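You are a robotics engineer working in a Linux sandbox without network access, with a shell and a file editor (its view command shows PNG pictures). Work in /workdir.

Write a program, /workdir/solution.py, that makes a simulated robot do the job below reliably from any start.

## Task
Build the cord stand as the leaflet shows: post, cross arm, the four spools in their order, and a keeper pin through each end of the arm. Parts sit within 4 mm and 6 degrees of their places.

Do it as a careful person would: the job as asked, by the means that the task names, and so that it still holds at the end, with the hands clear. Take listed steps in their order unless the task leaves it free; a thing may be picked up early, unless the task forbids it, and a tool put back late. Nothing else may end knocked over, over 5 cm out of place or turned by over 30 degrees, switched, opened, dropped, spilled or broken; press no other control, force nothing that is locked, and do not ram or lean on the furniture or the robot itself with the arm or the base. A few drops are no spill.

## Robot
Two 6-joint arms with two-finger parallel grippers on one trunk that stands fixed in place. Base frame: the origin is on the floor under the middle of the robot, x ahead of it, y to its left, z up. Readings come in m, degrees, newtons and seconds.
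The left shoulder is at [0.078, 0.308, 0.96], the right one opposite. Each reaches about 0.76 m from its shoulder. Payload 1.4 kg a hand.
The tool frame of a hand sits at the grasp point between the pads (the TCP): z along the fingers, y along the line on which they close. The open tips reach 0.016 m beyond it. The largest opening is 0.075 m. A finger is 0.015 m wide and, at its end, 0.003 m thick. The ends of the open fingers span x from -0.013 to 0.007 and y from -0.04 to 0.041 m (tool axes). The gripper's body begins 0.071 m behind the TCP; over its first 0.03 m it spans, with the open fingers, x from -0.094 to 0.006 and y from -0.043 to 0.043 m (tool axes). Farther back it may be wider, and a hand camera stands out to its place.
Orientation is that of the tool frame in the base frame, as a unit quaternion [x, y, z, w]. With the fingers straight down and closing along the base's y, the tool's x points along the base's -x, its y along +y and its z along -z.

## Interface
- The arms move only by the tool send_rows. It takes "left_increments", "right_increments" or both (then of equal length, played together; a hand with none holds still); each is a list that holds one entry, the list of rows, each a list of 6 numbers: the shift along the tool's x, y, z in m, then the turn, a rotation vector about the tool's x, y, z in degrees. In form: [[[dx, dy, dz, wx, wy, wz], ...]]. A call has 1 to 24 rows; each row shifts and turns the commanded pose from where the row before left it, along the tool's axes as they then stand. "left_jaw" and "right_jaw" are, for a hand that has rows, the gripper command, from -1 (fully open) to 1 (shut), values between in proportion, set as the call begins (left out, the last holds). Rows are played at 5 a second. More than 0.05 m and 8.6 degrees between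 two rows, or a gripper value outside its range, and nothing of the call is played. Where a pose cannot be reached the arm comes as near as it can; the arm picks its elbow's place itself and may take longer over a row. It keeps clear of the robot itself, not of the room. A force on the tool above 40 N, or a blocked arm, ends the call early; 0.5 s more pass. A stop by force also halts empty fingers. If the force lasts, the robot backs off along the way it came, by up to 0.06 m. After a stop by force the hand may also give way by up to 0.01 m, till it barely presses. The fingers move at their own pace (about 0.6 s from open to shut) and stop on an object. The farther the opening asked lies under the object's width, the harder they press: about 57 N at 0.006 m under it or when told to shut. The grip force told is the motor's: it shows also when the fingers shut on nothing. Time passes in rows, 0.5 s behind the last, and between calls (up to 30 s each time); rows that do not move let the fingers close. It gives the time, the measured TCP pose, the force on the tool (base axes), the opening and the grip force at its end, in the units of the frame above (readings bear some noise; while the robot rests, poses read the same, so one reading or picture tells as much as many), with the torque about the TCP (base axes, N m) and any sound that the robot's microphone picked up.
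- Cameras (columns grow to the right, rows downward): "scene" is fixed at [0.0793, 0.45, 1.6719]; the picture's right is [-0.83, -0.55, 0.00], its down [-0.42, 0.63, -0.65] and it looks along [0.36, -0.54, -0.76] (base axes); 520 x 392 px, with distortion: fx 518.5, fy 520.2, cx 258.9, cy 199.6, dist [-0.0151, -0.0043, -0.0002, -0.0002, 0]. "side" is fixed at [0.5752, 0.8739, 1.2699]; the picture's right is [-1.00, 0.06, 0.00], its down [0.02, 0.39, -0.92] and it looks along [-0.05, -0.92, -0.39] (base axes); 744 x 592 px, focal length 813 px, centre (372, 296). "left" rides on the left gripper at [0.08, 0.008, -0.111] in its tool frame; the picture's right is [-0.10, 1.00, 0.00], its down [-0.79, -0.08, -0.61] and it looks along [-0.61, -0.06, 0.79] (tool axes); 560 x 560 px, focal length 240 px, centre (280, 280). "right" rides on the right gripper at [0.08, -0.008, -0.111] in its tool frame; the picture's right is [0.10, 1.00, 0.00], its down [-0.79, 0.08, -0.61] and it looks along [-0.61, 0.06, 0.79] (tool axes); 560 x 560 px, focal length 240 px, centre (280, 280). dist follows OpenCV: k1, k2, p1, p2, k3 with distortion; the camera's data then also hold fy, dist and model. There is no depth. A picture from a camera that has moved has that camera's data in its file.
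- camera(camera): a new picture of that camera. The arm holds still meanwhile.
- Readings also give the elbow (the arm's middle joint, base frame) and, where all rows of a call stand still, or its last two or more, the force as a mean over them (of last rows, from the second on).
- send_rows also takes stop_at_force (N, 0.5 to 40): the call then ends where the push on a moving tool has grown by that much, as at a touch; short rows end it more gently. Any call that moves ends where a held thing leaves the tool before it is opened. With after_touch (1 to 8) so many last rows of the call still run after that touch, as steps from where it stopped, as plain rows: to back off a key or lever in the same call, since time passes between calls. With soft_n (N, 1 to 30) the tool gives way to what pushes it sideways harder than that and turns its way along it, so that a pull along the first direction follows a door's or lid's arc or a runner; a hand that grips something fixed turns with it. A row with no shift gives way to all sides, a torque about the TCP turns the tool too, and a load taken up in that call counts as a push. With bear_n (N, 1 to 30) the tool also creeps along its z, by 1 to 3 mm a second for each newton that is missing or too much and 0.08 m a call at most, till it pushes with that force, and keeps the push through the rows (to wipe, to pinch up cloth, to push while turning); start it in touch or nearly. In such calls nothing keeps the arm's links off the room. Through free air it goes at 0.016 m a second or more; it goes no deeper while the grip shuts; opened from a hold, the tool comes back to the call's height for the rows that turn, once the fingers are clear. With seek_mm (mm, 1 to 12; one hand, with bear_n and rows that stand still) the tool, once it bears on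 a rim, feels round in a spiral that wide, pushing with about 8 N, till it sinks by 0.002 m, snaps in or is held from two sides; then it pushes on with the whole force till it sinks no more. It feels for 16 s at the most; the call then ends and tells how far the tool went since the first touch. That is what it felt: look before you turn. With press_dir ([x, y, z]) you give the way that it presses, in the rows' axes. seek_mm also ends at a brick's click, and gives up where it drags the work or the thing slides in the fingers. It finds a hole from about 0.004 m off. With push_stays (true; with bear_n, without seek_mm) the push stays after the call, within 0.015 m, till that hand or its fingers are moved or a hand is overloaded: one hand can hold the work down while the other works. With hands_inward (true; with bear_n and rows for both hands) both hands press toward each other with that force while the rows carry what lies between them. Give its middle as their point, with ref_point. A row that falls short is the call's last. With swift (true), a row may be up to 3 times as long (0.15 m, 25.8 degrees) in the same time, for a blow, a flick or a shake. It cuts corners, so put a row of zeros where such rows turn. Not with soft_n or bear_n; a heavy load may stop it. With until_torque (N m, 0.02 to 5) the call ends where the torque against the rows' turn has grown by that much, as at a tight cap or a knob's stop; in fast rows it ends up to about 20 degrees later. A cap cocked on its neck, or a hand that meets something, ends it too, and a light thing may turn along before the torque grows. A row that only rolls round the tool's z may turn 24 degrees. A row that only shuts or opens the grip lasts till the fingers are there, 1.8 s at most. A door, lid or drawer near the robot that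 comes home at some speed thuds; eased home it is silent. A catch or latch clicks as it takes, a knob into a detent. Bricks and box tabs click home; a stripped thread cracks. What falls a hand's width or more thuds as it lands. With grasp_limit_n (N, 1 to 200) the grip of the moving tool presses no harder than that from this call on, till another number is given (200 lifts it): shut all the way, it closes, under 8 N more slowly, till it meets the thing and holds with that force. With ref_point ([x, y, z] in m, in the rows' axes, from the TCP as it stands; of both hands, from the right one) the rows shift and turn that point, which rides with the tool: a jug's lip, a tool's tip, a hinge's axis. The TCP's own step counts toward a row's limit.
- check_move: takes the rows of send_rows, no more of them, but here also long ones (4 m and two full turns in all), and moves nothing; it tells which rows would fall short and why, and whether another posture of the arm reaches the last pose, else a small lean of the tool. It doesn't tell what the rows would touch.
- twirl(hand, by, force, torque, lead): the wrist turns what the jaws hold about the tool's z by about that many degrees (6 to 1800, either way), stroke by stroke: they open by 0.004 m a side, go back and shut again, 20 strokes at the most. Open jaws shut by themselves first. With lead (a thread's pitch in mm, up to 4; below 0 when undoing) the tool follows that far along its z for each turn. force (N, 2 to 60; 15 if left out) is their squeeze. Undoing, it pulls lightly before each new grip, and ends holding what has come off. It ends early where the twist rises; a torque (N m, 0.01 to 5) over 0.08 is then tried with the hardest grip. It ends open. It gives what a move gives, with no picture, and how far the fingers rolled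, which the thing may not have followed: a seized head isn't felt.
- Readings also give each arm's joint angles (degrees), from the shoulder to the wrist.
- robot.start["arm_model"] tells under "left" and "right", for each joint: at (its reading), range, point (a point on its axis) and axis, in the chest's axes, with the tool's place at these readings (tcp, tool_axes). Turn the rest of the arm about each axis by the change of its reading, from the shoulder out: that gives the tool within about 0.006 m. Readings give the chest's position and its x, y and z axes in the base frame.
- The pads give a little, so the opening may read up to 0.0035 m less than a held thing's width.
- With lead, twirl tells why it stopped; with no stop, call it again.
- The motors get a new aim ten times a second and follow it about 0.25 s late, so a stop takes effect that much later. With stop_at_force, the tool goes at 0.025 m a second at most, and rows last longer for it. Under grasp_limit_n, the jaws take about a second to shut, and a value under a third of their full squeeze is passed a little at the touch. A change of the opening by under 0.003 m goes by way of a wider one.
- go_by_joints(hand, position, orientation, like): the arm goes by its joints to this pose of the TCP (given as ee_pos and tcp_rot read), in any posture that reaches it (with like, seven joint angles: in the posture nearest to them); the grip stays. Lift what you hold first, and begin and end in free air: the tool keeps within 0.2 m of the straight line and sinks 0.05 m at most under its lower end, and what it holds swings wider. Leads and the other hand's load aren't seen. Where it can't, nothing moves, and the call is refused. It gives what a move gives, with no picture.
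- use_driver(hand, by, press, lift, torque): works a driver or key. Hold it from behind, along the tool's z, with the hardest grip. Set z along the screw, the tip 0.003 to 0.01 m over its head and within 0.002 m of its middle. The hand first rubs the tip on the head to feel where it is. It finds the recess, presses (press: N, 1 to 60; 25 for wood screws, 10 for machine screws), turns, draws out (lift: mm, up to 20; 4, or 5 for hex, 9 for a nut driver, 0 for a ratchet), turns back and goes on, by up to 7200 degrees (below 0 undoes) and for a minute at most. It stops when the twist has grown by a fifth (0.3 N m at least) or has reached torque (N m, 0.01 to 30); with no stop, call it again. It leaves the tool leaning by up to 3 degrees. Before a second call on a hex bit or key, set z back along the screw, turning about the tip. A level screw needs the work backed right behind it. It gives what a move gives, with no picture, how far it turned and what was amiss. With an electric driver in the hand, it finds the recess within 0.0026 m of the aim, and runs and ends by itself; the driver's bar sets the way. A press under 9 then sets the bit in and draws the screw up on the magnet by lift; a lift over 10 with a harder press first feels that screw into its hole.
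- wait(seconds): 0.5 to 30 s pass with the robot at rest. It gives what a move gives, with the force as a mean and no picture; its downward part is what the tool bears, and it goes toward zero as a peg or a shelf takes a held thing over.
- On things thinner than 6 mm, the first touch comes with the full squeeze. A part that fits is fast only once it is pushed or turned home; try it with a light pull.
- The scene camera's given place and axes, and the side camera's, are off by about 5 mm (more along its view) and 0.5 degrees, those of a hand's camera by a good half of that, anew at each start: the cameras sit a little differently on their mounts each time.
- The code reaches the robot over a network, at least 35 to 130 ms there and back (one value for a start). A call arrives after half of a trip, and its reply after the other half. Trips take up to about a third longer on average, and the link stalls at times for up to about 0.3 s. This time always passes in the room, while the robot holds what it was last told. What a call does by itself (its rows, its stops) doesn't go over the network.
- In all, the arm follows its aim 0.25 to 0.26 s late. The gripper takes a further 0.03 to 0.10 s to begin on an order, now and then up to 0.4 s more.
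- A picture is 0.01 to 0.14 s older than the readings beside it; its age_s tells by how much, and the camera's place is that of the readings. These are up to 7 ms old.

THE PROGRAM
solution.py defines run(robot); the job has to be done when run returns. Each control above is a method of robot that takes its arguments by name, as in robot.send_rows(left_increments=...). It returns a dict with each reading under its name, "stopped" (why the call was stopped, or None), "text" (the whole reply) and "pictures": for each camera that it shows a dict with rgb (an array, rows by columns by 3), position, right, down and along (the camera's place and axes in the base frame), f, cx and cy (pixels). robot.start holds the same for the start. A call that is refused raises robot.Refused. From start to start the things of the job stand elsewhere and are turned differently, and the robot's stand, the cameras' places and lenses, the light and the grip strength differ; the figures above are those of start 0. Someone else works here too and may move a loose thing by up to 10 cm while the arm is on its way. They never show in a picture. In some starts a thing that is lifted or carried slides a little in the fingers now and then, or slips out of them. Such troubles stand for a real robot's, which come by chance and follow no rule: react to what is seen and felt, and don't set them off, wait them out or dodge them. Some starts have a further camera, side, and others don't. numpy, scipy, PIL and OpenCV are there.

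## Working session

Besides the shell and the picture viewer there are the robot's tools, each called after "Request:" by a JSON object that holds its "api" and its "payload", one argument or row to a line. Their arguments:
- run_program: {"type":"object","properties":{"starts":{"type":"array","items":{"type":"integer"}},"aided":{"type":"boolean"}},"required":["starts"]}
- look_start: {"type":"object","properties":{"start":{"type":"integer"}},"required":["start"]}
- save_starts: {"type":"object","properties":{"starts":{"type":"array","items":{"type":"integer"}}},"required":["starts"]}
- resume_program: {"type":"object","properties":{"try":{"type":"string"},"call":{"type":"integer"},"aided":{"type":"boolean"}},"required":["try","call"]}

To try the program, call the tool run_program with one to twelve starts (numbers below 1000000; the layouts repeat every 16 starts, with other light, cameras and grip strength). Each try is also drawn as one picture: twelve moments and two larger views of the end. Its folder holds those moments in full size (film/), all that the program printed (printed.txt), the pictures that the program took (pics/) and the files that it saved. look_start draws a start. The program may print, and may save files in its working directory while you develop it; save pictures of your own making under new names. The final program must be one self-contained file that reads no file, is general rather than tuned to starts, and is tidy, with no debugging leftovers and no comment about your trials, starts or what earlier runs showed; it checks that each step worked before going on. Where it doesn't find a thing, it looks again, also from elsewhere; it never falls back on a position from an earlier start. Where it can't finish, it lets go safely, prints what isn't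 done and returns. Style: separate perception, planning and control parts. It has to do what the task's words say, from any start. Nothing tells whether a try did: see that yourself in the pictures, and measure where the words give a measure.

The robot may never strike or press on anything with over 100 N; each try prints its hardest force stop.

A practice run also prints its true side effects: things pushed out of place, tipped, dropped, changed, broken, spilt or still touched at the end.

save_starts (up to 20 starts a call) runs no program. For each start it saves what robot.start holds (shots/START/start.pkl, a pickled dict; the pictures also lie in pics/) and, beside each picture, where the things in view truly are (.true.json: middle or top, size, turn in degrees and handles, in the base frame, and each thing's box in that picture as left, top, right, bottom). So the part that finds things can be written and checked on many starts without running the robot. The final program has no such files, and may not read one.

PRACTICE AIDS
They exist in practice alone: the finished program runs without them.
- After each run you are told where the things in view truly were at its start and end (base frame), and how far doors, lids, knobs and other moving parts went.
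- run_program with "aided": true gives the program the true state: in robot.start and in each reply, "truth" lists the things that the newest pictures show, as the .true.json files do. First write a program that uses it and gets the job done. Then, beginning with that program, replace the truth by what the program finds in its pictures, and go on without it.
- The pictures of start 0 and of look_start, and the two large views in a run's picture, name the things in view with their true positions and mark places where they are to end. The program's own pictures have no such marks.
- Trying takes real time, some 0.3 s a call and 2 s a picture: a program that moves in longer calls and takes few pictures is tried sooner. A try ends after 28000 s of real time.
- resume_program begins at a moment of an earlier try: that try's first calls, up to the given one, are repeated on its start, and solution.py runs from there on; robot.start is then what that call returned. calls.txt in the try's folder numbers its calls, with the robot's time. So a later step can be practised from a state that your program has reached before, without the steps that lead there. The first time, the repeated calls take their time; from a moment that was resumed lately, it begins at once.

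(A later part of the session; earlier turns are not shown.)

View /workdir/runs/013_start48/film.png

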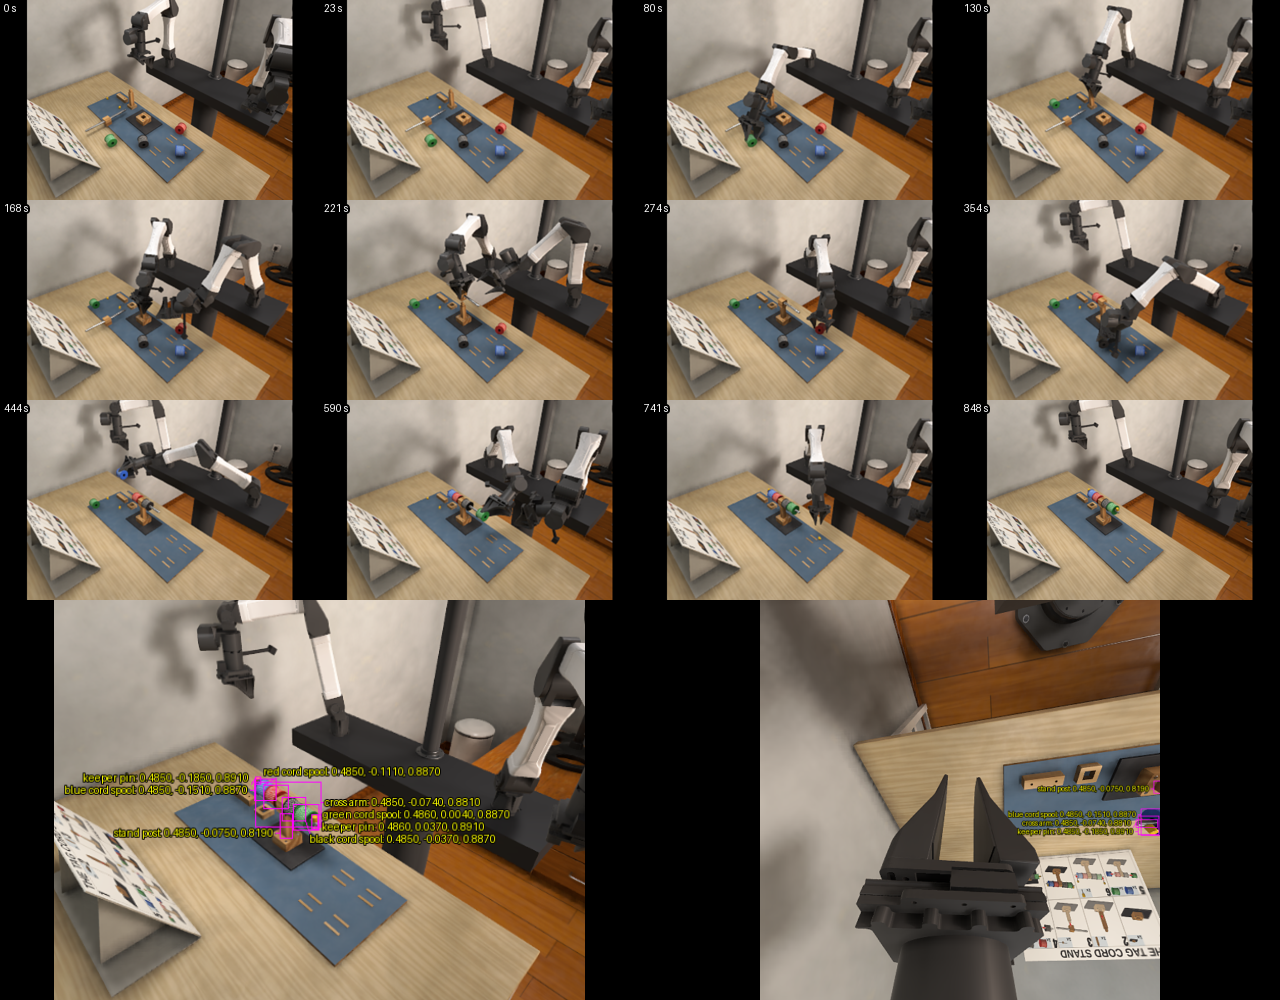

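Request:
{"api": "run_program", "payload": {
  "starts": [68,74,78,55,60,61]
}}

```text
start 68: the program ran to its end; ended at 757 s after 382 calls; force stops 0; side effects: none; picture: runs/014_start68/film.png
truly, at the start (base frame, m): stand post middle [0.35, -0.125, 0.811], turned -90.0 degrees; cross arm middle [0.555, -0.085, 0.766], turned 57.0 degrees; black cord spool middle [0.283, 0.312, 0.768], turned 161.0 degrees; red cord spool middle [0.517, 0.071, 0.773], turned 83.0 degrees; green cord spool middle [0.257, 0.236, 0.764], turned 117.0 degrees; blue cord spool middle [0.368, 0.17, 0.773], turned -162.0 degrees; keeper pin middle [0.438, -0.083, 0.755], turned -76.0 degrees; keeper pin middle [0.253, -0.266, 0.759], turned -71.0 degrees; stand foot middle [0.385, 0.025, 0.767], turned -90.0 degrees; blue work board middle [0.425, 0.025, 0.756], turned -90.0 degrees
truly, at the end (base frame, m): stand post middle [0.385, 0.025, 0.819], turned -90.0 degrees; cross arm middle [0.385, 0.025, 0.881], turned 90.0 degrees; black cord spool middle [0.385, 0.063, 0.887], turned 90.0 degrees; red cord spool middle [0.386, -0.012, 0.887], turned -90.0 degrees; green cord spool middle [0.385, 0.103, 0.887], turned 90.0 degrees; blue cord spool middle [0.386, -0.052, 0.887], turned -90.0 degrees; keeper pin middle [0.385, 0.137, 0.891], turned -125.0 degrees; keeper pin middle [0.386, -0.085, 0.891], turned -89.0 degrees
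truly, parts that move: brown mailer front wall turns from 90 (shut) to 0 (open) degrees: 0 at the start, 0 to 0 on the way, 0 at the end; brown mailer left front ear turns from 90 (shut) to 0 (open) degrees: -0 at the start, -0 to -0 on the way, -0 at the end
The cord stand is built.

start 74: the program ran to its end; ended at 945 s after 439 calls; force stops 0; side effects: none; picture: runs/014_start74/film.png
truly, at the start (base frame, m): stand post middle [0.45, -0.075, 0.811], turned -90.0 degrees; cross arm middle [0.621, -0.049, 0.768], turned 111.0 degrees; black cord spool middle [0.367, 0.053, 0.764], turned 113.0 degrees; red cord spool middle [0.612, 0.297, 0.773], turned 110.0 degrees; green cord spool middle [0.544, 0.406, 0.771], turned -80.0 degrees; blue cord spool middle [0.687, 0.197, 0.76], turned -109.0 degrees; keeper pin middle [0.468, -0.109, 0.755], turned 107.0 degrees; keeper pin middle [0.577, -0.233, 0.755], turned 125.0 degrees; stand foot middle [0.485, 0.075, 0.767], turned -90.0 degrees; blue work board middle [0.525, 0.075, 0.756], turned -90.0 degrees
truly, at the end (base frame, m): stand post middle [0.485, 0.075, 0.819], turned -90.0 degrees; cross arm middle [0.485, 0.075, 0.881], turned 89.0 degrees; black cord spool middle [0.486, 0.112, 0.887], turned 89.0 degrees; red cord spool middle [0.485, 0.038, 0.887], turned -91.0 degrees; green cord spool middle [0.486, 0.152, 0.887], turned -91.0 degrees; blue cord spool middle [0.484, -0.003, 0.887], turned 89.0 degrees; keeper pin middle [0.487, 0.187, 0.891], turned 20.0 degrees; keeper pin middle [0.484, -0.035, 0.891], turned 11.0 degrees
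truly, parts that move: brown mailer right front ear turns from 90 (shut) to 0 (open) degrees: -0 at the start, -0 to -0 on the way, -0 at the end
The cord stand is built.

start 78: the program ran to its end; ended at 699 s after 352 calls; force stops 0; side effects: none; picture: runs/014_start78/film.png
truly, at the start (base frame, m): stand post middle [0.35, -0.125, 0.811], turned -90.0 degrees; cross arm middle [0.571, -0.067, 0.759], turned 122.0 degrees; black cord spool middle [0.255, 0.18, 0.764], turned 165.0 degrees; red cord spool middle [0.332, 0.346, 0.773], turned 146.0 degrees; green cord spool middle [0.387, 0.48, 0.765], turned 9.0 degrees; blue cord spool middle [0.593, 0.129, 0.764], turned 174.0 degrees; keeper pin middle [0.342, -0.088, 0.756], turned -92.0 degrees; keeper pin middle [0.329, -0.18, 0.756], turned 165.0 degrees; stand foot middle [0.385, 0.025, 0.767], turned -90.0 degrees; blue work board middle [0.425, 0.025, 0.756], turned -90.0 degrees
truly, at the end (base frame, m): stand post middle [0.385, 0.025, 0.819], turned -90.0 degrees; cross arm middle [0.385, 0.026, 0.881], turned 91.0 degrees; black cord spool middle [0.385, 0.063, 0.887], turned 91.0 degrees; red cord spool middle [0.386, -0.012, 0.887], turned 91.0 degrees; green cord spool middle [0.385, 0.103, 0.887], turned -90.0 degrees; blue cord spool middle [0.386, -0.052, 0.887], turned 91.0 degrees; keeper pin middle [0.386, -0.085, 0.891], turned 177.0 degrees; keeper pin middle [0.385, 0.137, 0.891], turned 10.0 degrees
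The cord stand is built.

start 55: the program ran to its end; ended at 767 s after 400 calls; force stops 0; side effects: none; picture: runs/014_start55/film.png
truly, at the start (base frame, m): stand post middle [0.45, -0.125, 0.811], turned -90.0 degrees; cross arm middle [0.662, -0.109, 0.764], turned -99.0 degrees; black cord spool middle [0.456, 0.468, 0.765], turned -143.0 degrees; red cord spool middle [0.498, 0.27, 0.773], turned 38.0 degrees; green cord spool middle [0.363, 0.132, 0.764], turned 131.0 degrees; blue cord spool middle [0.487, 0.189, 0.773], turned 58.0 degrees; keeper pin middle [0.542, -0.231, 0.755], turned -168.0 degrees; keeper pin middle [0.454, -0.287, 0.755], turned 60.0 degrees; stand foot middle [0.485, 0.025, 0.767], turned -90.0 degrees; blue work board middle [0.525, 0.025, 0.756], turned -90.0 degrees
truly, at the end (base frame, m): stand post middle [0.486, 0.026, 0.819], turned -90.0 degrees; cross arm middle [0.486, 0.025, 0.881], turned -90.0 degrees; black cord spool middle [0.486, 0.062, 0.887], turned 90.0 degrees; red cord spool middle [0.486, -0.012, 0.887], turned -90.0 degrees; green cord spool middle [0.486, 0.103, 0.887], turned 91.0 degrees; blue cord spool middle [0.486, -0.052, 0.887], turned -90.0 degrees; keeper pin middle [0.486, -0.085, 0.891], turned 169.0 degrees; keeper pin middle [0.485, 0.137, 0.891], turned 175.0 degrees
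The cord stand is built.

start 60: the program ran to its end; ended at 738 s after 386 calls; force stops 0; side effects: none; picture: runs/014_start60/film.png
truly, at the start (base frame, m): stand post middle [0.35, -0.075, 0.811], turned -90.0 degrees; cross arm middle [0.56, -0.007, 0.764], turned -102.0 degrees; black cord spool middle [0.265, 0.228, 0.764], turned -162.0 degrees; red cord spool middle [0.347, 0.27, 0.773], turned -29.0 degrees; green cord spool middle [0.455, 0.411, 0.773], turned 176.0 degrees; blue cord spool middle [0.425, 0.257, 0.773], turned 36.0 degrees; keeper pin middle [0.364, -0.123, 0.755], turned -151.0 degrees; keeper pin middle [0.3, -0.214, 0.759], turned -175.0 degrees; stand foot middle [0.385, 0.075, 0.767], turned -90.0 degrees; blue work board middle [0.425, 0.075, 0.756], turned -90.0 degrees
truly, at the end (base frame, m): stand post middle [0.385, 0.075, 0.819], turned 1.0 degrees; cross arm middle [0.385, 0.075, 0.881], turned -90.0 degrees; black cord spool middle [0.385, 0.112, 0.887], turned 90.0 degrees; red cord spool middle [0.385, 0.038, 0.887], turned -90.0 degrees; green cord spool middle [0.386, 0.152, 0.887], turned 90.0 degrees; blue cord spool middle [0.385, -0.002, 0.887], turned -90.0 degrees; keeper pin middle [0.386, 0.186, 0.891], turned 104.0 degrees; keeper pin middle [0.385, -0.036, 0.891], turned -178.0 degrees
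The cord stand is built.

start 61: the program ran to its end; ended at 773 s after 391 calls; force stops 0; side effects: none; picture: runs/014_start61/film.png
truly, at the start (base frame, m): stand post middle [0.4, -0.175, 0.811], turned -90.0 degrees; cross arm middle [0.633, -0.14, 0.759], turned -132.0 degrees; black cord spool middle [0.486, 0.341, 0.765], turned -29.0 degrees; red cord spool middle [0.26, 0.306, 0.765], turned -84.0 degrees; green cord spool middle [0.532, 0.37, 0.764], turned 20.0 degrees; blue cord spool middle [0.438, 0.156, 0.773], turned -157.0 degrees; keeper pin middle [0.469, -0.179, 0.755], turned -44.0 degrees; keeper pin middle [0.371, -0.268, 0.755], turned 0.0 degrees; stand foot middle [0.435, -0.025, 0.767], turned -90.0 degrees; blue work board middle [0.475, -0.025, 0.756], turned -90.0 degrees
truly, at the end (base frame, m): stand post middle [0.435, -0.025, 0.819], turned -90.0 degrees; cross arm middle [0.435, -0.025, 0.881], turned -90.0 degrees; black cord spool middle [0.435, 0.012, 0.887], turned -90.0 degrees; red cord spool middle [0.435, -0.062, 0.887], turned -90.0 degrees; green cord spool middle [0.435, 0.053, 0.887], turned -90.0 degrees; blue cord spool middle [0.436, -0.102, 0.887], turned 90.0 degrees; keeper pin middle [0.436, -0.135, 0.891], turned -170.0 degrees; keeper pin middle [0.435, 0.086, 0.891], turned -3.0 degrees
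truly, parts that move: brown mailer right front ear turns from 90 (shut) to 0 (open) degrees: -0 at the start, -0 to -0 on the way, -0 at the end; brown mailer left front ear turns from 90 (shut) to 0 (open) degrees: -0 at the start, -0 to -0 on the way, -0 at the end; brown mailer front wall turns from 90 (shut) to 0 (open) degrees: 0 at the start, 0 to 0 on the way, 0 at the end
The cord stand is built.
```

```bash
cd /workdir; ls runs/014_start68; for s in 68 74 78 55 60 61; do echo == $s; grep -E "TROUBLE|text|REFUSED|forestall|FOOT|ANCHOR|END|watcher False|roundabout|askew|find .* (False|near)|look .* False" runs/014_start$s/notes.txt | cut -c1-200; grep -c entered runs/014_start$s/notes.txt; done
```

```text
calls.txt
film
film.png
job_121_t.pkl
job_331_t.pkl
log.pkl
notes.txt
pics
printed.txt
solution.py
== 68
[ 52  111s p20] forestall keeper pin right 3.59
[ 92  191s p29] find green spool near True [-167.8  210.7   15.4]
[100  200s p33] find black spool near False False
[104  205s p35] find blue spool near False False
[121  243s p38] text stopped in row 10 (left hand): the held thing left the tool; the commanded pose is now the measured one 
[121  243s p38] TROUBLE the left arm was blocked
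[142  288s p42] watcher False False
[176  350s p54] find blue spool near False False
[194  382s p60] find blue spool  False False
[199  393s p62]    roundabout
[214  425s p64]    roundabout
[235  465s p72] find keeper pin near True [ -30.3 -291.     6.3]
[239  471s p74]    roundabout
[316  620s p95] find keeper pin near True [ -30.6 -290.7    6.6]
[331  651s p101] find keeper pin near False False
[331  651s p101] TROUBLE a part has been moved
[381  751s p115] askew [ 0.6  0.1  0.1 -0.   0.2 -0. ]
[382  757s p115] END cpu 88.8
8
== 74
[ 37  102s p12] find black spool near True [-156.8  -24.3   15.4]
[ 44  112s p14] find black spool near True [-156.5  -24.6   15.4]
[ 49  117s p16] find black spool near True [-157.7  -22.2   14.7]
[ 52  120s p18] find black spool near True [-157.9  -21.4   14.5]
[ 61  132s p22] find black spool near True [-158.   -21.2   14.4]
[108  219s p36] find blue spool near True [159.5 122.2  14. ]
[127  274s p38] watcher False False
[183  382s p55]    roundabout
[348  746s p99] find keeper pin  False False
[350  746s p101] find keeper pin  False False
[438  939s p123] askew [ 0.1 -0.1  0.1  0.3  0.1 -0.8]
[439  945s p123] END cpu 155.93
8
== 78
[ 21   66s p09] find keeper pin near True [ -96.  -205.8    6.2]
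[ 49  113s p20] forestall keeper pin right 7.18
[ 52  127s p21] find cross arm near True [146.3 -91.7  10.5]
[ 57  135s p22] find cross arm near True [146.4 -91.8  10.6]
[103  217s p35] find keeper pin near True [ -97.6 -205.4    6. ]
[108  230s p37] find keeper pin near True [ -97.8 -205.8    6.3]
[118  252s p38] watcher False False
[351  693s p105] askew [ 0.2 -0.3  0.4  0.1 -0.3  0.9]
[352  699s p105] END cpu 94.46
8
== 55
[ 13   27s p06] find post near False False
[ 20   60s p09] find keeper pin near True [ -70.8 -313.3    5.9]
[ 76  160s p27] find blue spool near True [-37.5 164.8  24.4]
[ 85  170s p31] find blue spool near True [-38.  165.2  24.4]
[190  345s p72] find blue spool near False False
[209  374s p78] find green spool near True [-161.7  107.2   14.5]
[320  599s p110] find keeper pin near True [ -71.4 -311.6    6.4]
[324  604s p112] find keeper pin near True [ -71.4 -311.8    6.4]
[327  607s p114] find keeper pin near True [ -71.4 -311.7    6.4]
[332  614s p116] find keeper pin near True [ -71.6 -311.9    6.4]
[337  634s p117] find keeper pin near True [ -71.2 -312.3    6.6]
[340  638s p118] find keeper pin near False False
[340  638s p118] TROUBLE a part has been moved
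[398  760s p134] askew [ 0.2 -0.2  0.4  0.1 -0.   0.1]
[400  767s p134] END cpu 93.12
10
== 60
[ 35   98s p12] find black spool near False False
[ 35   98s p12] find blue spool near True [ -7.  162.4  27.7]
[ 37  102s p13] find blue spool near True [  0.2 183.1  23.9]
[ 38  102s p14] find black spool near False False
[ 40  105s p15] find keeper pin near True [ -61.  -198.7    6. ]
[ 41  105s p16] find black spool near False False
[ 46  112s p18] find black spool near False False
[ 50  117s p20] find black spool near False False
[ 50  117s p20] find blue spool near False False
[ 52  125s p20] find blue spool  False False
[ 54  125s p22] forestall keeper pin right 8.25
[101  221s p36] find red spool near True [-78.3 195.7  24.4]
[105  226s p38] find blue spool near True [ -0.7 183.7  24.4]
[109  239s p39] find keeper pin near True [-124.4 -295.1    9.8]
[173  348s p60] find blue spool near True [ -0.5 182.6  24.1]
[177  353s p62] find blue spool near True [ -0.  182.7  24.2]
[180  356s p64] find blue spool near True [ -0.2 182.7  24.2]
[189  372s p66] find blue spool near True [  0.1 181.7  24.2]
[193  378s p68] find blue spool near True [  0.1 181.7  24.3]
[214  429s p71] find keeper pin near False False
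[274  532s p92]    roundabout
[312  594s p102] find keeper pin near True [  90.5 -268.9    7.9]
[335  643s p108] text stopped in row 10 (right hand): the held thing left the tool; the commanded pose is now the measured one 
[335  643s p108] TROUBLE the right arm was blocked
[385  732s p126] askew [ 0.   0.3  0.2  0.   0.  -0.3]
[386  738s p126] END cpu 99.79
8
== 61
[ 48  103s p19] find keeper pin near True [  -6.  -154.2    7. ]
[ 49  103s p20] find keeper pin near False False
[ 67  148s p23] find blue spool near True [-37.2 181.5  24.3]
[ 85  168s p31] find blue spool near False False
[145  289s p50] find blue spool near True [-35.  179.6  28. ]
[148  292s p52] find blue spool near True [-36.8 181.2  25.1]
[151  295s p54] find blue spool near True [-36.9 181.7  24.7]
[160  310s p56] find blue spool near True [-37.  181.6  24.6]
[164  316s p58] find blue spool near True [-37.  181.8  24.6]
[178  351s p60] text stopped in row 11 (left hand): the held thing left the tool; the commanded pose is now the measured one heard: thud
[178  351s p60] TROUBLE the left arm was blocked
[201  391s p66] find green spool near True [ 59.4 395.2  15.4]
[273  515s p90]    roundabout
[329  659s p102] ANCHOR [-0.2  1.  -1.9  2.5  0.1 -0.3]
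[390  767s p122] askew [-0.  -0.2  0.4  0.2 -0.2  0.1]
[391  773s p122] END cpu 99.47
9
```

```bash
cd /workdir; for s in 68 74 78 55 60 61; do echo == $s; grep -E "entered|fetch|jaws" runs/014_start$s/notes.txt | cut -c1-120 | sed 's/^\[ *\([0-9]*\) *[0-9]*s \(p[0-9]*\)\]/\1 \2/' | awk '/fetch/{printf "\n%s", $0; next}{ $1="";$2=""; printf " |%s",$0}' | sed 's/  */ /g'; echo; done
```

```text
== 68

18 p08 fetch post right True 0.1 width 22.0 0.0 0.0 | jaws right 21.1 | entered [ 0.6 19.8] [-0.5 -1.6 -0.7] | jaws right 11.6
72 p24 fetch cross arm right True 1.37 width 34.0 0.53 0.53 | jaws right 33.8 | entered [2. 6.7] [-0.1 -0.1 -1.8]
107 p36 fetch red spool left True 0.08 width 44.0 0.0 0.0 | jaws left 43.2 | jaws left 0.0
126 p40 fetch red spool left True 2.43 width 44.0 0.0 0.18 | jaws left 44.0 | entered [ 0.7 98.5] [ 0.3 -1.5 -0.1]
160 p48 fetch black spool left True 0.08 width 44.0 0.0 0.0 | jaws left 46.9 | entered [ 0.6 97.3] [-0.4 -0.6 -0.2]
196 p62 fetch blue spool right True 1.91 width 44.0 1.49 0.0 | jaws right 43.7 | entered [ 1.9 56.1] [ 0.3 0.7 -0.5]
241 p74 fetch green spool left True 0.17 width 44.0 0.0 0.0 | jaws left 43.2 | entered [ 2.6 56.6] [-1.4 0.6 0.5]
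280 p86 fetch keeper pin left True 0.0 width 12.8 0.0 0.0 | jaws left 11.6 | entered [ 1.6 11.4] [-1. -0.7 -0.6]
326 p100 fetch keeper pin right True 2.24 width 12.8 0.4 0.92
331 p101 fetch keeper pin right True 1.83 width 12.8 0.0 0.92 | jaws right 11.6 | entered [ 1.1 14.6] [ 0.7 -0.3 -1. ]
== 74

18 p08 fetch post left True 0.25 width 22.0 0.0 0.0 | jaws left 21.1 | entered [ 0.5 17.1] [-0.1 -0.3 -1. ]
63 p22 fetch cross arm right True 1.5 width 12.0 0.0 0.0 | jaws right 11.2 | entered [3.1 7.5] [ 0.5 -0.7 -2.5]
109 p36 fetch red spool left True 1.4 width 44.0 0.96 0.15 | jaws left 46.7 | entered [ 1.3 98.1] [ 0.6 -0.5 -0.8]
144 p43 fetch black spool left True 0.0 width 44.0 0.0 0.0 | jaws left 43.5 | entered [ 0.8 96.7] [ 0.8 -0.1 -0.7]
183 p55 fetch blue spool left False 4.43 width 44.0 0.0 0.0 | jaws left 46.2
203 p59 fetch blue spool right True 0.42 width 44.0 0.0 0.0 | jaws right 46.1 | entered [ 1.3 56.4] [-0.2 -0.2 -0.5]
243 p71 fetch green spool left True 0.0 width 44.0 0.0 0.0 | jaws left 43.9 | entered [ 0.6 56.7] [ 0.1 -0.4 0.2]
280 p83 fetch keeper pin right False 13.21 width 3.7 0.0 0.0 | jaws right 2.6
303 p87 fetch keeper pin left True 7.31 width 12.8 4.19 2.32 | jaws left 11.6 | entered [ 1.5 14.9] [-0.4 0.3 -1.1] | jaws right 11.7
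369 p105 fetch keeper pin left False 11.9 width 3.7 2.41 0.3 | jaws left 2.6
392 p109 fetch keeper pin left True 1.65 width 12.8 1.1 0.05 | jaws left 11.7 | entered [ 1.1 15. ] [-0.3 0.6 -0.5]
== 78

18 p08 fetch post right True 0.1 width 22.0 0.0 0.0 | jaws right 21.0 | entered [ 0.5 18.8] [-0.2 1.4 -1. ] | jaws right 2.4
68 p24 fetch cross arm left True 1.41 width 34.0 0.53 0.53 | jaws left 33.9 | entered [1. 8.5] [ 0.2 -0.4 -2.2]
105 p36 fetch red spool left True 0.02 width 44.0 0.0 0.02 | jaws left 46.2 | entered [ 1.3 96.3] [ 0.1 1. -1.2]
138 p43 fetch black spool left True 3.31 width 44.0 1.31 0.0 | jaws left 43.7 | entered [ 2. 98.2] [-0.1 0.5 0.1]
177 p55 fetch blue spool left True 0.31 width 44.0 0.0 0.0 | jaws left 43.0 | entered [ 1.4 56.2] [ 0.3 -0.2 -0.4]
211 p67 fetch green spool left True 0.08 width 44.0 0.0 0.0 | jaws left 42.3 | entered [ 0.6 57.3] [-0.8 0.3 -0.1]
252 p79 fetch keeper pin right True 0.38 width 12.8 0.0 0.0 | jaws right 11.5 | entered [ 0.3 12.5] [ 0.4 0.3 -0.7]
288 p89 fetch keeper pin right False 10.81 width 3.7 4.26 0.0 | jaws right 2.4
307 p93 fetch keeper pin left True 0.61 width 12.8 0.0 0.0 | jaws left 11.5 | entered [ 0.6 14. ] [-0.3 0.2 -0.9]
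== 55

17 p08 fetch post right True 0.25 width 22.0 0.0 0.05 | jaws right 21.1 | entered [ 0.5 20.3] [2. 0.8 0.5]
49 p20 fetch cross arm right True 1.5 width 12.0 0.0 0.0 | jaws right 11.2 | entered [0.7 8.8] [-0.2 0.2 -1.9]
95 p36 fetch red spool left True 0.08 width 44.0 0.0 0.0 | jaws left 42.2 | entered [ 0.4 96.5] [ 0.3 -1. 0.2] | entered [ 0.9 97.4] [ 0.1 -0.6 -0.6] | entered [ 0.7 96.6] [ 0. 0.1 -1.2]
176 p68 fetch black spool left True 0.0 width 44.0 0.0 0.0 | jaws left 45.9 | entered [ 0.6 97. ] [-0.5 -0.5 -1.1]
215 p80 fetch blue spool left True 1.17 width 44.0 1.12 0.06 | jaws left 46.1 | entered [ 1.2 57.3] [ 0.5 -0.2 -0.1]
261 p94 fetch green spool left True 0.17 width 44.0 0.0 0.0 | jaws left 42.0 | entered [ 1. 56.7] [ 0.2 1. -1.4]
301 p106 fetch keeper pin right True 0.92 width 12.8 0.0 0.5 | jaws right 11.7 | entered [ 0.9 14.2] [-0.1 -0.8 0.6]
334 p116 fetch keeper pin right True 7.88 width 12.8 0.0 7.35
340 p118 fetch keeper pin right True 8.25 width 12.8 0.14 6.92 | jaws right 11.4 | entered [ 0.7 13.8] [-0.9 -0.4 -0.1]
== 60

18 p08 fetch post left True 0.1 width 22.0 0.0 0.0 | jaws left 21.3 | entered [ 0.6 18.9] [ 0.1 -0.2 -1.5] | jaws right 11.4
71 p26 fetch cross arm left True 1.5 width 12.0 0.0 0.0 | jaws left 11.0 | entered [1. 6.6] [ 0.6 -0.1 -3. ]
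106 p38 fetch red spool left True 0.25 width 44.0 0.0 0.0 | jaws left 42.2 | entered [ 0.8 97. ] [ 1.3 -1. -1.1]
159 p56 fetch black spool left True 0.08 width 44.0 0.0 0.0 | jaws left 47.1 | entered [ 0.8 96.9] [-0.1 1.3 -0.5]
195 p68 fetch blue spool left True 0.0 width 44.0 0.0 0.0 | jaws left 44.1 | entered [ 1.2 55.9] [ 0.1 0.5 -0.7]
235 p80 fetch green spool left True 0.17 width 44.0 0.0 0.0 | jaws left 42.2 | entered [ 0.6 58.3] [ 0. -0.5 -0.8]
273 p92 fetch keeper pin left True 0.0 width 12.8 0.0 0.0 | jaws left 11.8 | entered [ 1.3 12. ] [-0.6 1.4 -1.1]
321 p106 fetch keeper pin right True 4.19 width 12.8 0.0 3.57 | jaws right 11.4 | jaws right 0.0
340 p110 fetch keeper pin right True 2.98 width 12.8 0.2 2.03 | jaws right 11.8 | entered [ 1.3 13.4] [1. 0.2 0.4]
== 61

18 p08 fetch post right True 0.11 width 22.0 0.0 0.01 | jaws right 21.1 | entered [ 0.8 19.5] [ 0.6 0.9 -1. ]
51 p20 fetch cross arm right True 0.97 width 34.0 0.0 0.0 | jaws right 33.8 | entered [0.3 9.4] [-0.6 1. -2.8]
87 p32 fetch red spool left True 0.08 width 44.0 0.0 0.0 | jaws left 43.0 | entered [ 0.9 97.5] [ 0.8 -0.8 0.2]
128 p46 fetch black spool left True 2.13 width 44.0 1.79 0.0 | jaws left 43.4 | entered [ 1. 97.4] [-0.1 -0.1 -0.3]
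166 p58 fetch blue spool left True 1.23 width 44.0 1.14 0.0 | jaws left 43.2 | jaws left 0.0
182 p62 fetch blue spool left False 4.22 width 44.0 0.3 0.0 | jaws left 46.3
201 p66 fetch blue spool left True 0.84 width 44.0 0.0 0.15 | jaws left 46.6 | entered [ 0.7 56.5] [ 0.4 -1.3 0. ]
238 p78 fetch green spool left True 0.08 width 44.0 0.0 0.0 | jaws left 43.3 | entered [ 0.8 56.5] [-0.1 -0.4 -0.8]
275 p90 fetch keeper pin right True 3.01 width 12.8 1.92 0.0 | jaws right 11.5 | entered [ 0.3 12.9] [ 1.2 -0.7 -0.4]
313 p100 fetch keeper pin right False 9.24 width 3.7 1.13 0.0 | jaws right 3.0
339 p104 fetch keeper pin left True 1.61 width 12.8 0.37 0.0 | jaws left 11.5 | entered [ 1.4 17.2] [-0.5 1.1 1. ] | entered [ 0.3 12.2] [-1.3 0.3 0.2]
```

```bash
cd /workdir; ls; wc -l src/*.py; cat dev/build.py; cat dev/tail.py; ls runs
```

```text
dev
pics
runs
shots
solution.py
src
src_old1
src_old2
start0
v
   219 src/a_math.py
   286 src/b_shapes.py
    43 src/c_colour.py
   260 src/d_fit.py
   245 src/e_world.py
   413 src/f_eyes.py
   617 src/g_plan.py
   119 src/h_arm.py
   528 src/i_job.py
  2730 total
import glob,sys,os
ROOT=os.path.dirname(os.path.dirname(os.path.abspath(__file__)))
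def source(upto='z'): return ''.join(open(f).read() for f in sorted(glob.glob(ROOT+'/src/*.py')) if os.path.basename(f)[0]<=upto)
if __name__=='__main__':
    s=source(); open(ROOT+'/dev/sol.py','w').write(s)
    open(ROOT+'/solution.py','w').write(s+''.join('\n\n'+open(f).read() for f in sys.argv[1:]))
import time as _time, pickle as _pickle, os as _os, traceback as _tb
np.set_printoptions(precision=1, suppress=True, linewidth=200)
_S = dict(n=0, t0=_time.process_time(), clock=0, calls=0, sets=[], log=None, out=None, truth=None, views={})
def note(*w): print(f"[{_S['calls']:3d} {_S['clock']:4.0f}s p{_S['n']:02d}]", *[round(float(x), 2) if isinstance(x, (float, np.floating)) else x for x in w], flush=True, file=_S['out'])
class _Rec:
    def __init__(s, r): s.r, s.start, s.Refused = r, r.start, r.Refused; _S['log'] = open('log.pkl', 'wb'); s._dump('start', {}, r.start)
    def _dump(s, name, kw, rep):
        d = dict(rep); d['pictures'] = {k: dict(v, rgb=cv2.imencode('.png', v['rgb'])[1]) for k, v in rep.get('pictures', {}).items()}
        _pickle.dump((name, kw, d), _S['log']); _S['log'].flush()
    def __getattr__(s, name):
        def f(**kw):
            try: rep = getattr(s.r, name)(**kw)
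            except s.Refused as e: note('REFUSED', name, e); raise
            _S['calls'] += 1; _S['clock'] = rep.get('clock', _S['clock']); s._dump(name, kw, rep)
            if name == 'camera': _S['n'] += 1; _S['truth'] = rep.get('truth')
            else:
                _flush()
                odd = [l for l in rep['text'].splitlines() if not l.startswith(('left_', 'right_', 'clock', 'chest', 'stops so far', 'stopped in')) and 'joints allow' not in l]
                if rep['stopped'] or odd: note('text', rep['stopped'], ' | '.join(odd)[:300])
            return rep
        return f
def _flush():
    for n, view in _S['views'].values():
        last = {}
        for e, p, r in _S['sets']:
            if e.view is view: last[id(e.thing.shape), id(e.thing) if isinstance(e.thing, Part) else 0] = (p, e.found, e.trust, r)
        _pickle.dump(('overlay', n, list(last.values())), _S['log'])
    _S['sets'], _S['views'] = [], {}
_fit = fit
def fit(views, things, scene, free, *a, **k):
    sets, covs = _fit(views, things, scene, free, *a, **k)
    if isinstance(things[0], Part) or things[0].parent is not None or len(things) > 1:
        _S['sets'] += [(e, np.float32(e.view.project(apply(e.thing.world(), e.points))[0]), np.float32(e.residuals())) for e in sets]
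    _S['last'] = support(sets, *things)
    return sets, covs
_take = Eyes._take
def _take2(s, name): v = _take(s, name); v.number = _S['n']; _S['views'][id(v)] = (_S['n'], v); return v
Eyes._take = _take2
_look = Eyes.look
def _look2(s, name):
    b = s.bodies.get(name); T = b and b.tool.T; v = _look(s, name)
    x = gap(T, b.tool.T) / POSE_UNITS if b else np.zeros(6)
    if v is None or _S['last'][0] < .9 or _S['last'][1] < 500 or norm(x[:3]) > 2.5 or not b: note('look', name, v is not None, np.round(_S['last'][0], 2), int(_S['last'][1]), x)
    return v
Eyes.look = _look2
def _node(n): return (n.world(), n.T, n.cov)
def _snap(eyes, views, part, what):
    W = eyes.world
    d = dict(what=what, board=W.board.T, foot=_node(W.foot), part=W.parts.index(part), parts=[(p.state, *_node(p)) for p in W.parts],
             views=[(v.number, v.eye.world(), v.tones[0, 0].copy(), [(n.world(), _SHAPES.index(n.shape)) for n in v.robot]) for v in views])
    _pickle.dump(('snap', _S['n'], d), _S['log'])
_SHAPES = [FINGER_SHAPES[1], FINGER_SHAPES[-1], *LINKS, PALM, CAMERA]
_measure = Eyes.measure
def _measure2(s, views, part):
    _snap(s, views, part, 'measure')
    T = part.T; r = _measure(s, views, part); x = gap(T @ pose(p=part.shape.centre), part.T @ pose(p=part.shape.centre)) / POSE_UNITS
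    if r is None and part.state != 'loose' or r is not None and (r < .72 or norm(x[:3]) > 1.5 or norm(x[3:]) > 2.5): note('      measure', part.name, part.state, r, int(_S['last'][1]), x)
    return r
Eyes.measure = _measure2
_find = Finder.find
def _find2(s, part, near=None):
    r = _find(s, part, near); note('find', part.name, 'near' if near else '', r, r and apply(inv(s.world.board.T), part.centre()) / MM); return r
Finder.find = _find2
_reach = Arm.reach
def _reach2(s, T, within, point=ORIGIN, *a, **k):
    n = _S['calls']; _reach(s, T, within, point, *a, **k); m = (apply(s.body.tool.T, point) - apply(T, point)) / MM
    if _S['calls'] - n > 3 or norm(m) > 2: note('      reach', _S['calls'] - n, 'calls, miss', m, gap(s.body.tool.T, T)[3:] / DEG)
Arm.reach = _reach2
_jaws = Arm.jaws
def _jaws2(s, *a, **k):
    _jaws(s, *a, **k)
    if not a[0]: note('   jaws', s.body.side, round(s.body.opening / MM, 1))
Arm.jaws = _jaws2
_send = Arm._send
def _send2(s, poses, **k):
    _pickle.dump(('command', s.body.side, (s.command, np.array(poses), s.learned.copy(), s.body.motors.copy(), s.body.held is not None)), _S['log']); _send(s, poses, **k)
Arm._send = _send2
_run = run
def run(robot):
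    _S['out'] = open('notes.txt', 'w')
    try: _run(_Rec(robot))
    except Exception: print(_tb.format_exc())
    _flush(); _S['log'].flush(); note('END cpu', _time.process_time() - _S['t0'])
class _Pick(_pickle.Pickler):
    def persistent_id(s, o):
        if isinstance(o, type) and globals().get(o.__name__) is o and o.__module__ == Node.__module__: return ('name', o.__name__)
        if isinstance(o, _Rec): return ('robot', '')
        if isinstance(o, View): return ('none', '')
        if isinstance(o, ConvexHull): return ('hull', o.points.tolist())
        return None
class _Unpick(_pickle.Unpickler):
    def persistent_load(s, p):
        return globals()[p[1]] if p[0] == 'name' else s.robot if p[0] == 'robot' else ConvexHull(np.array(p[1])) if p[0] == 'hull' else None
def load_job(path, robot=None):
    u = _Unpick(open(path, 'rb')); u.robot = robot; return u.load()
def dump_job(tag):
    import gzip
    with open(f"job_{_S['calls']}_{tag}.pkl", 'wb') as f: _Pick(f).dump(_S['job'])
_init = Job.__init__
def _init2(s, robot): _init(s, robot); _S['job'] = s
Job.__init__ = _init2
_note = note
def note(*w):
    _note(*w)
    if w[0] == 'TROUBLE' and _S.get('troubles', 0) < 4 and _S.get('lasttrouble') != str(w[1]):
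        _S['troubles'] = _S.get('troubles', 0) + 1; _S['lasttrouble'] = str(w[1]); dump_job('t')
002_start2
003_start1
004_start1
005_start1
006_start17
006_start18
008_start18
008_start27
009_start33
009_start34
009_start35
009_start43
010_start34
011_start43
011_start50
012_start48
012_start52
012_start58
012_start62
013_start48
014_start55
014_start60
014_start61
014_start68
014_start74
014_start78
```

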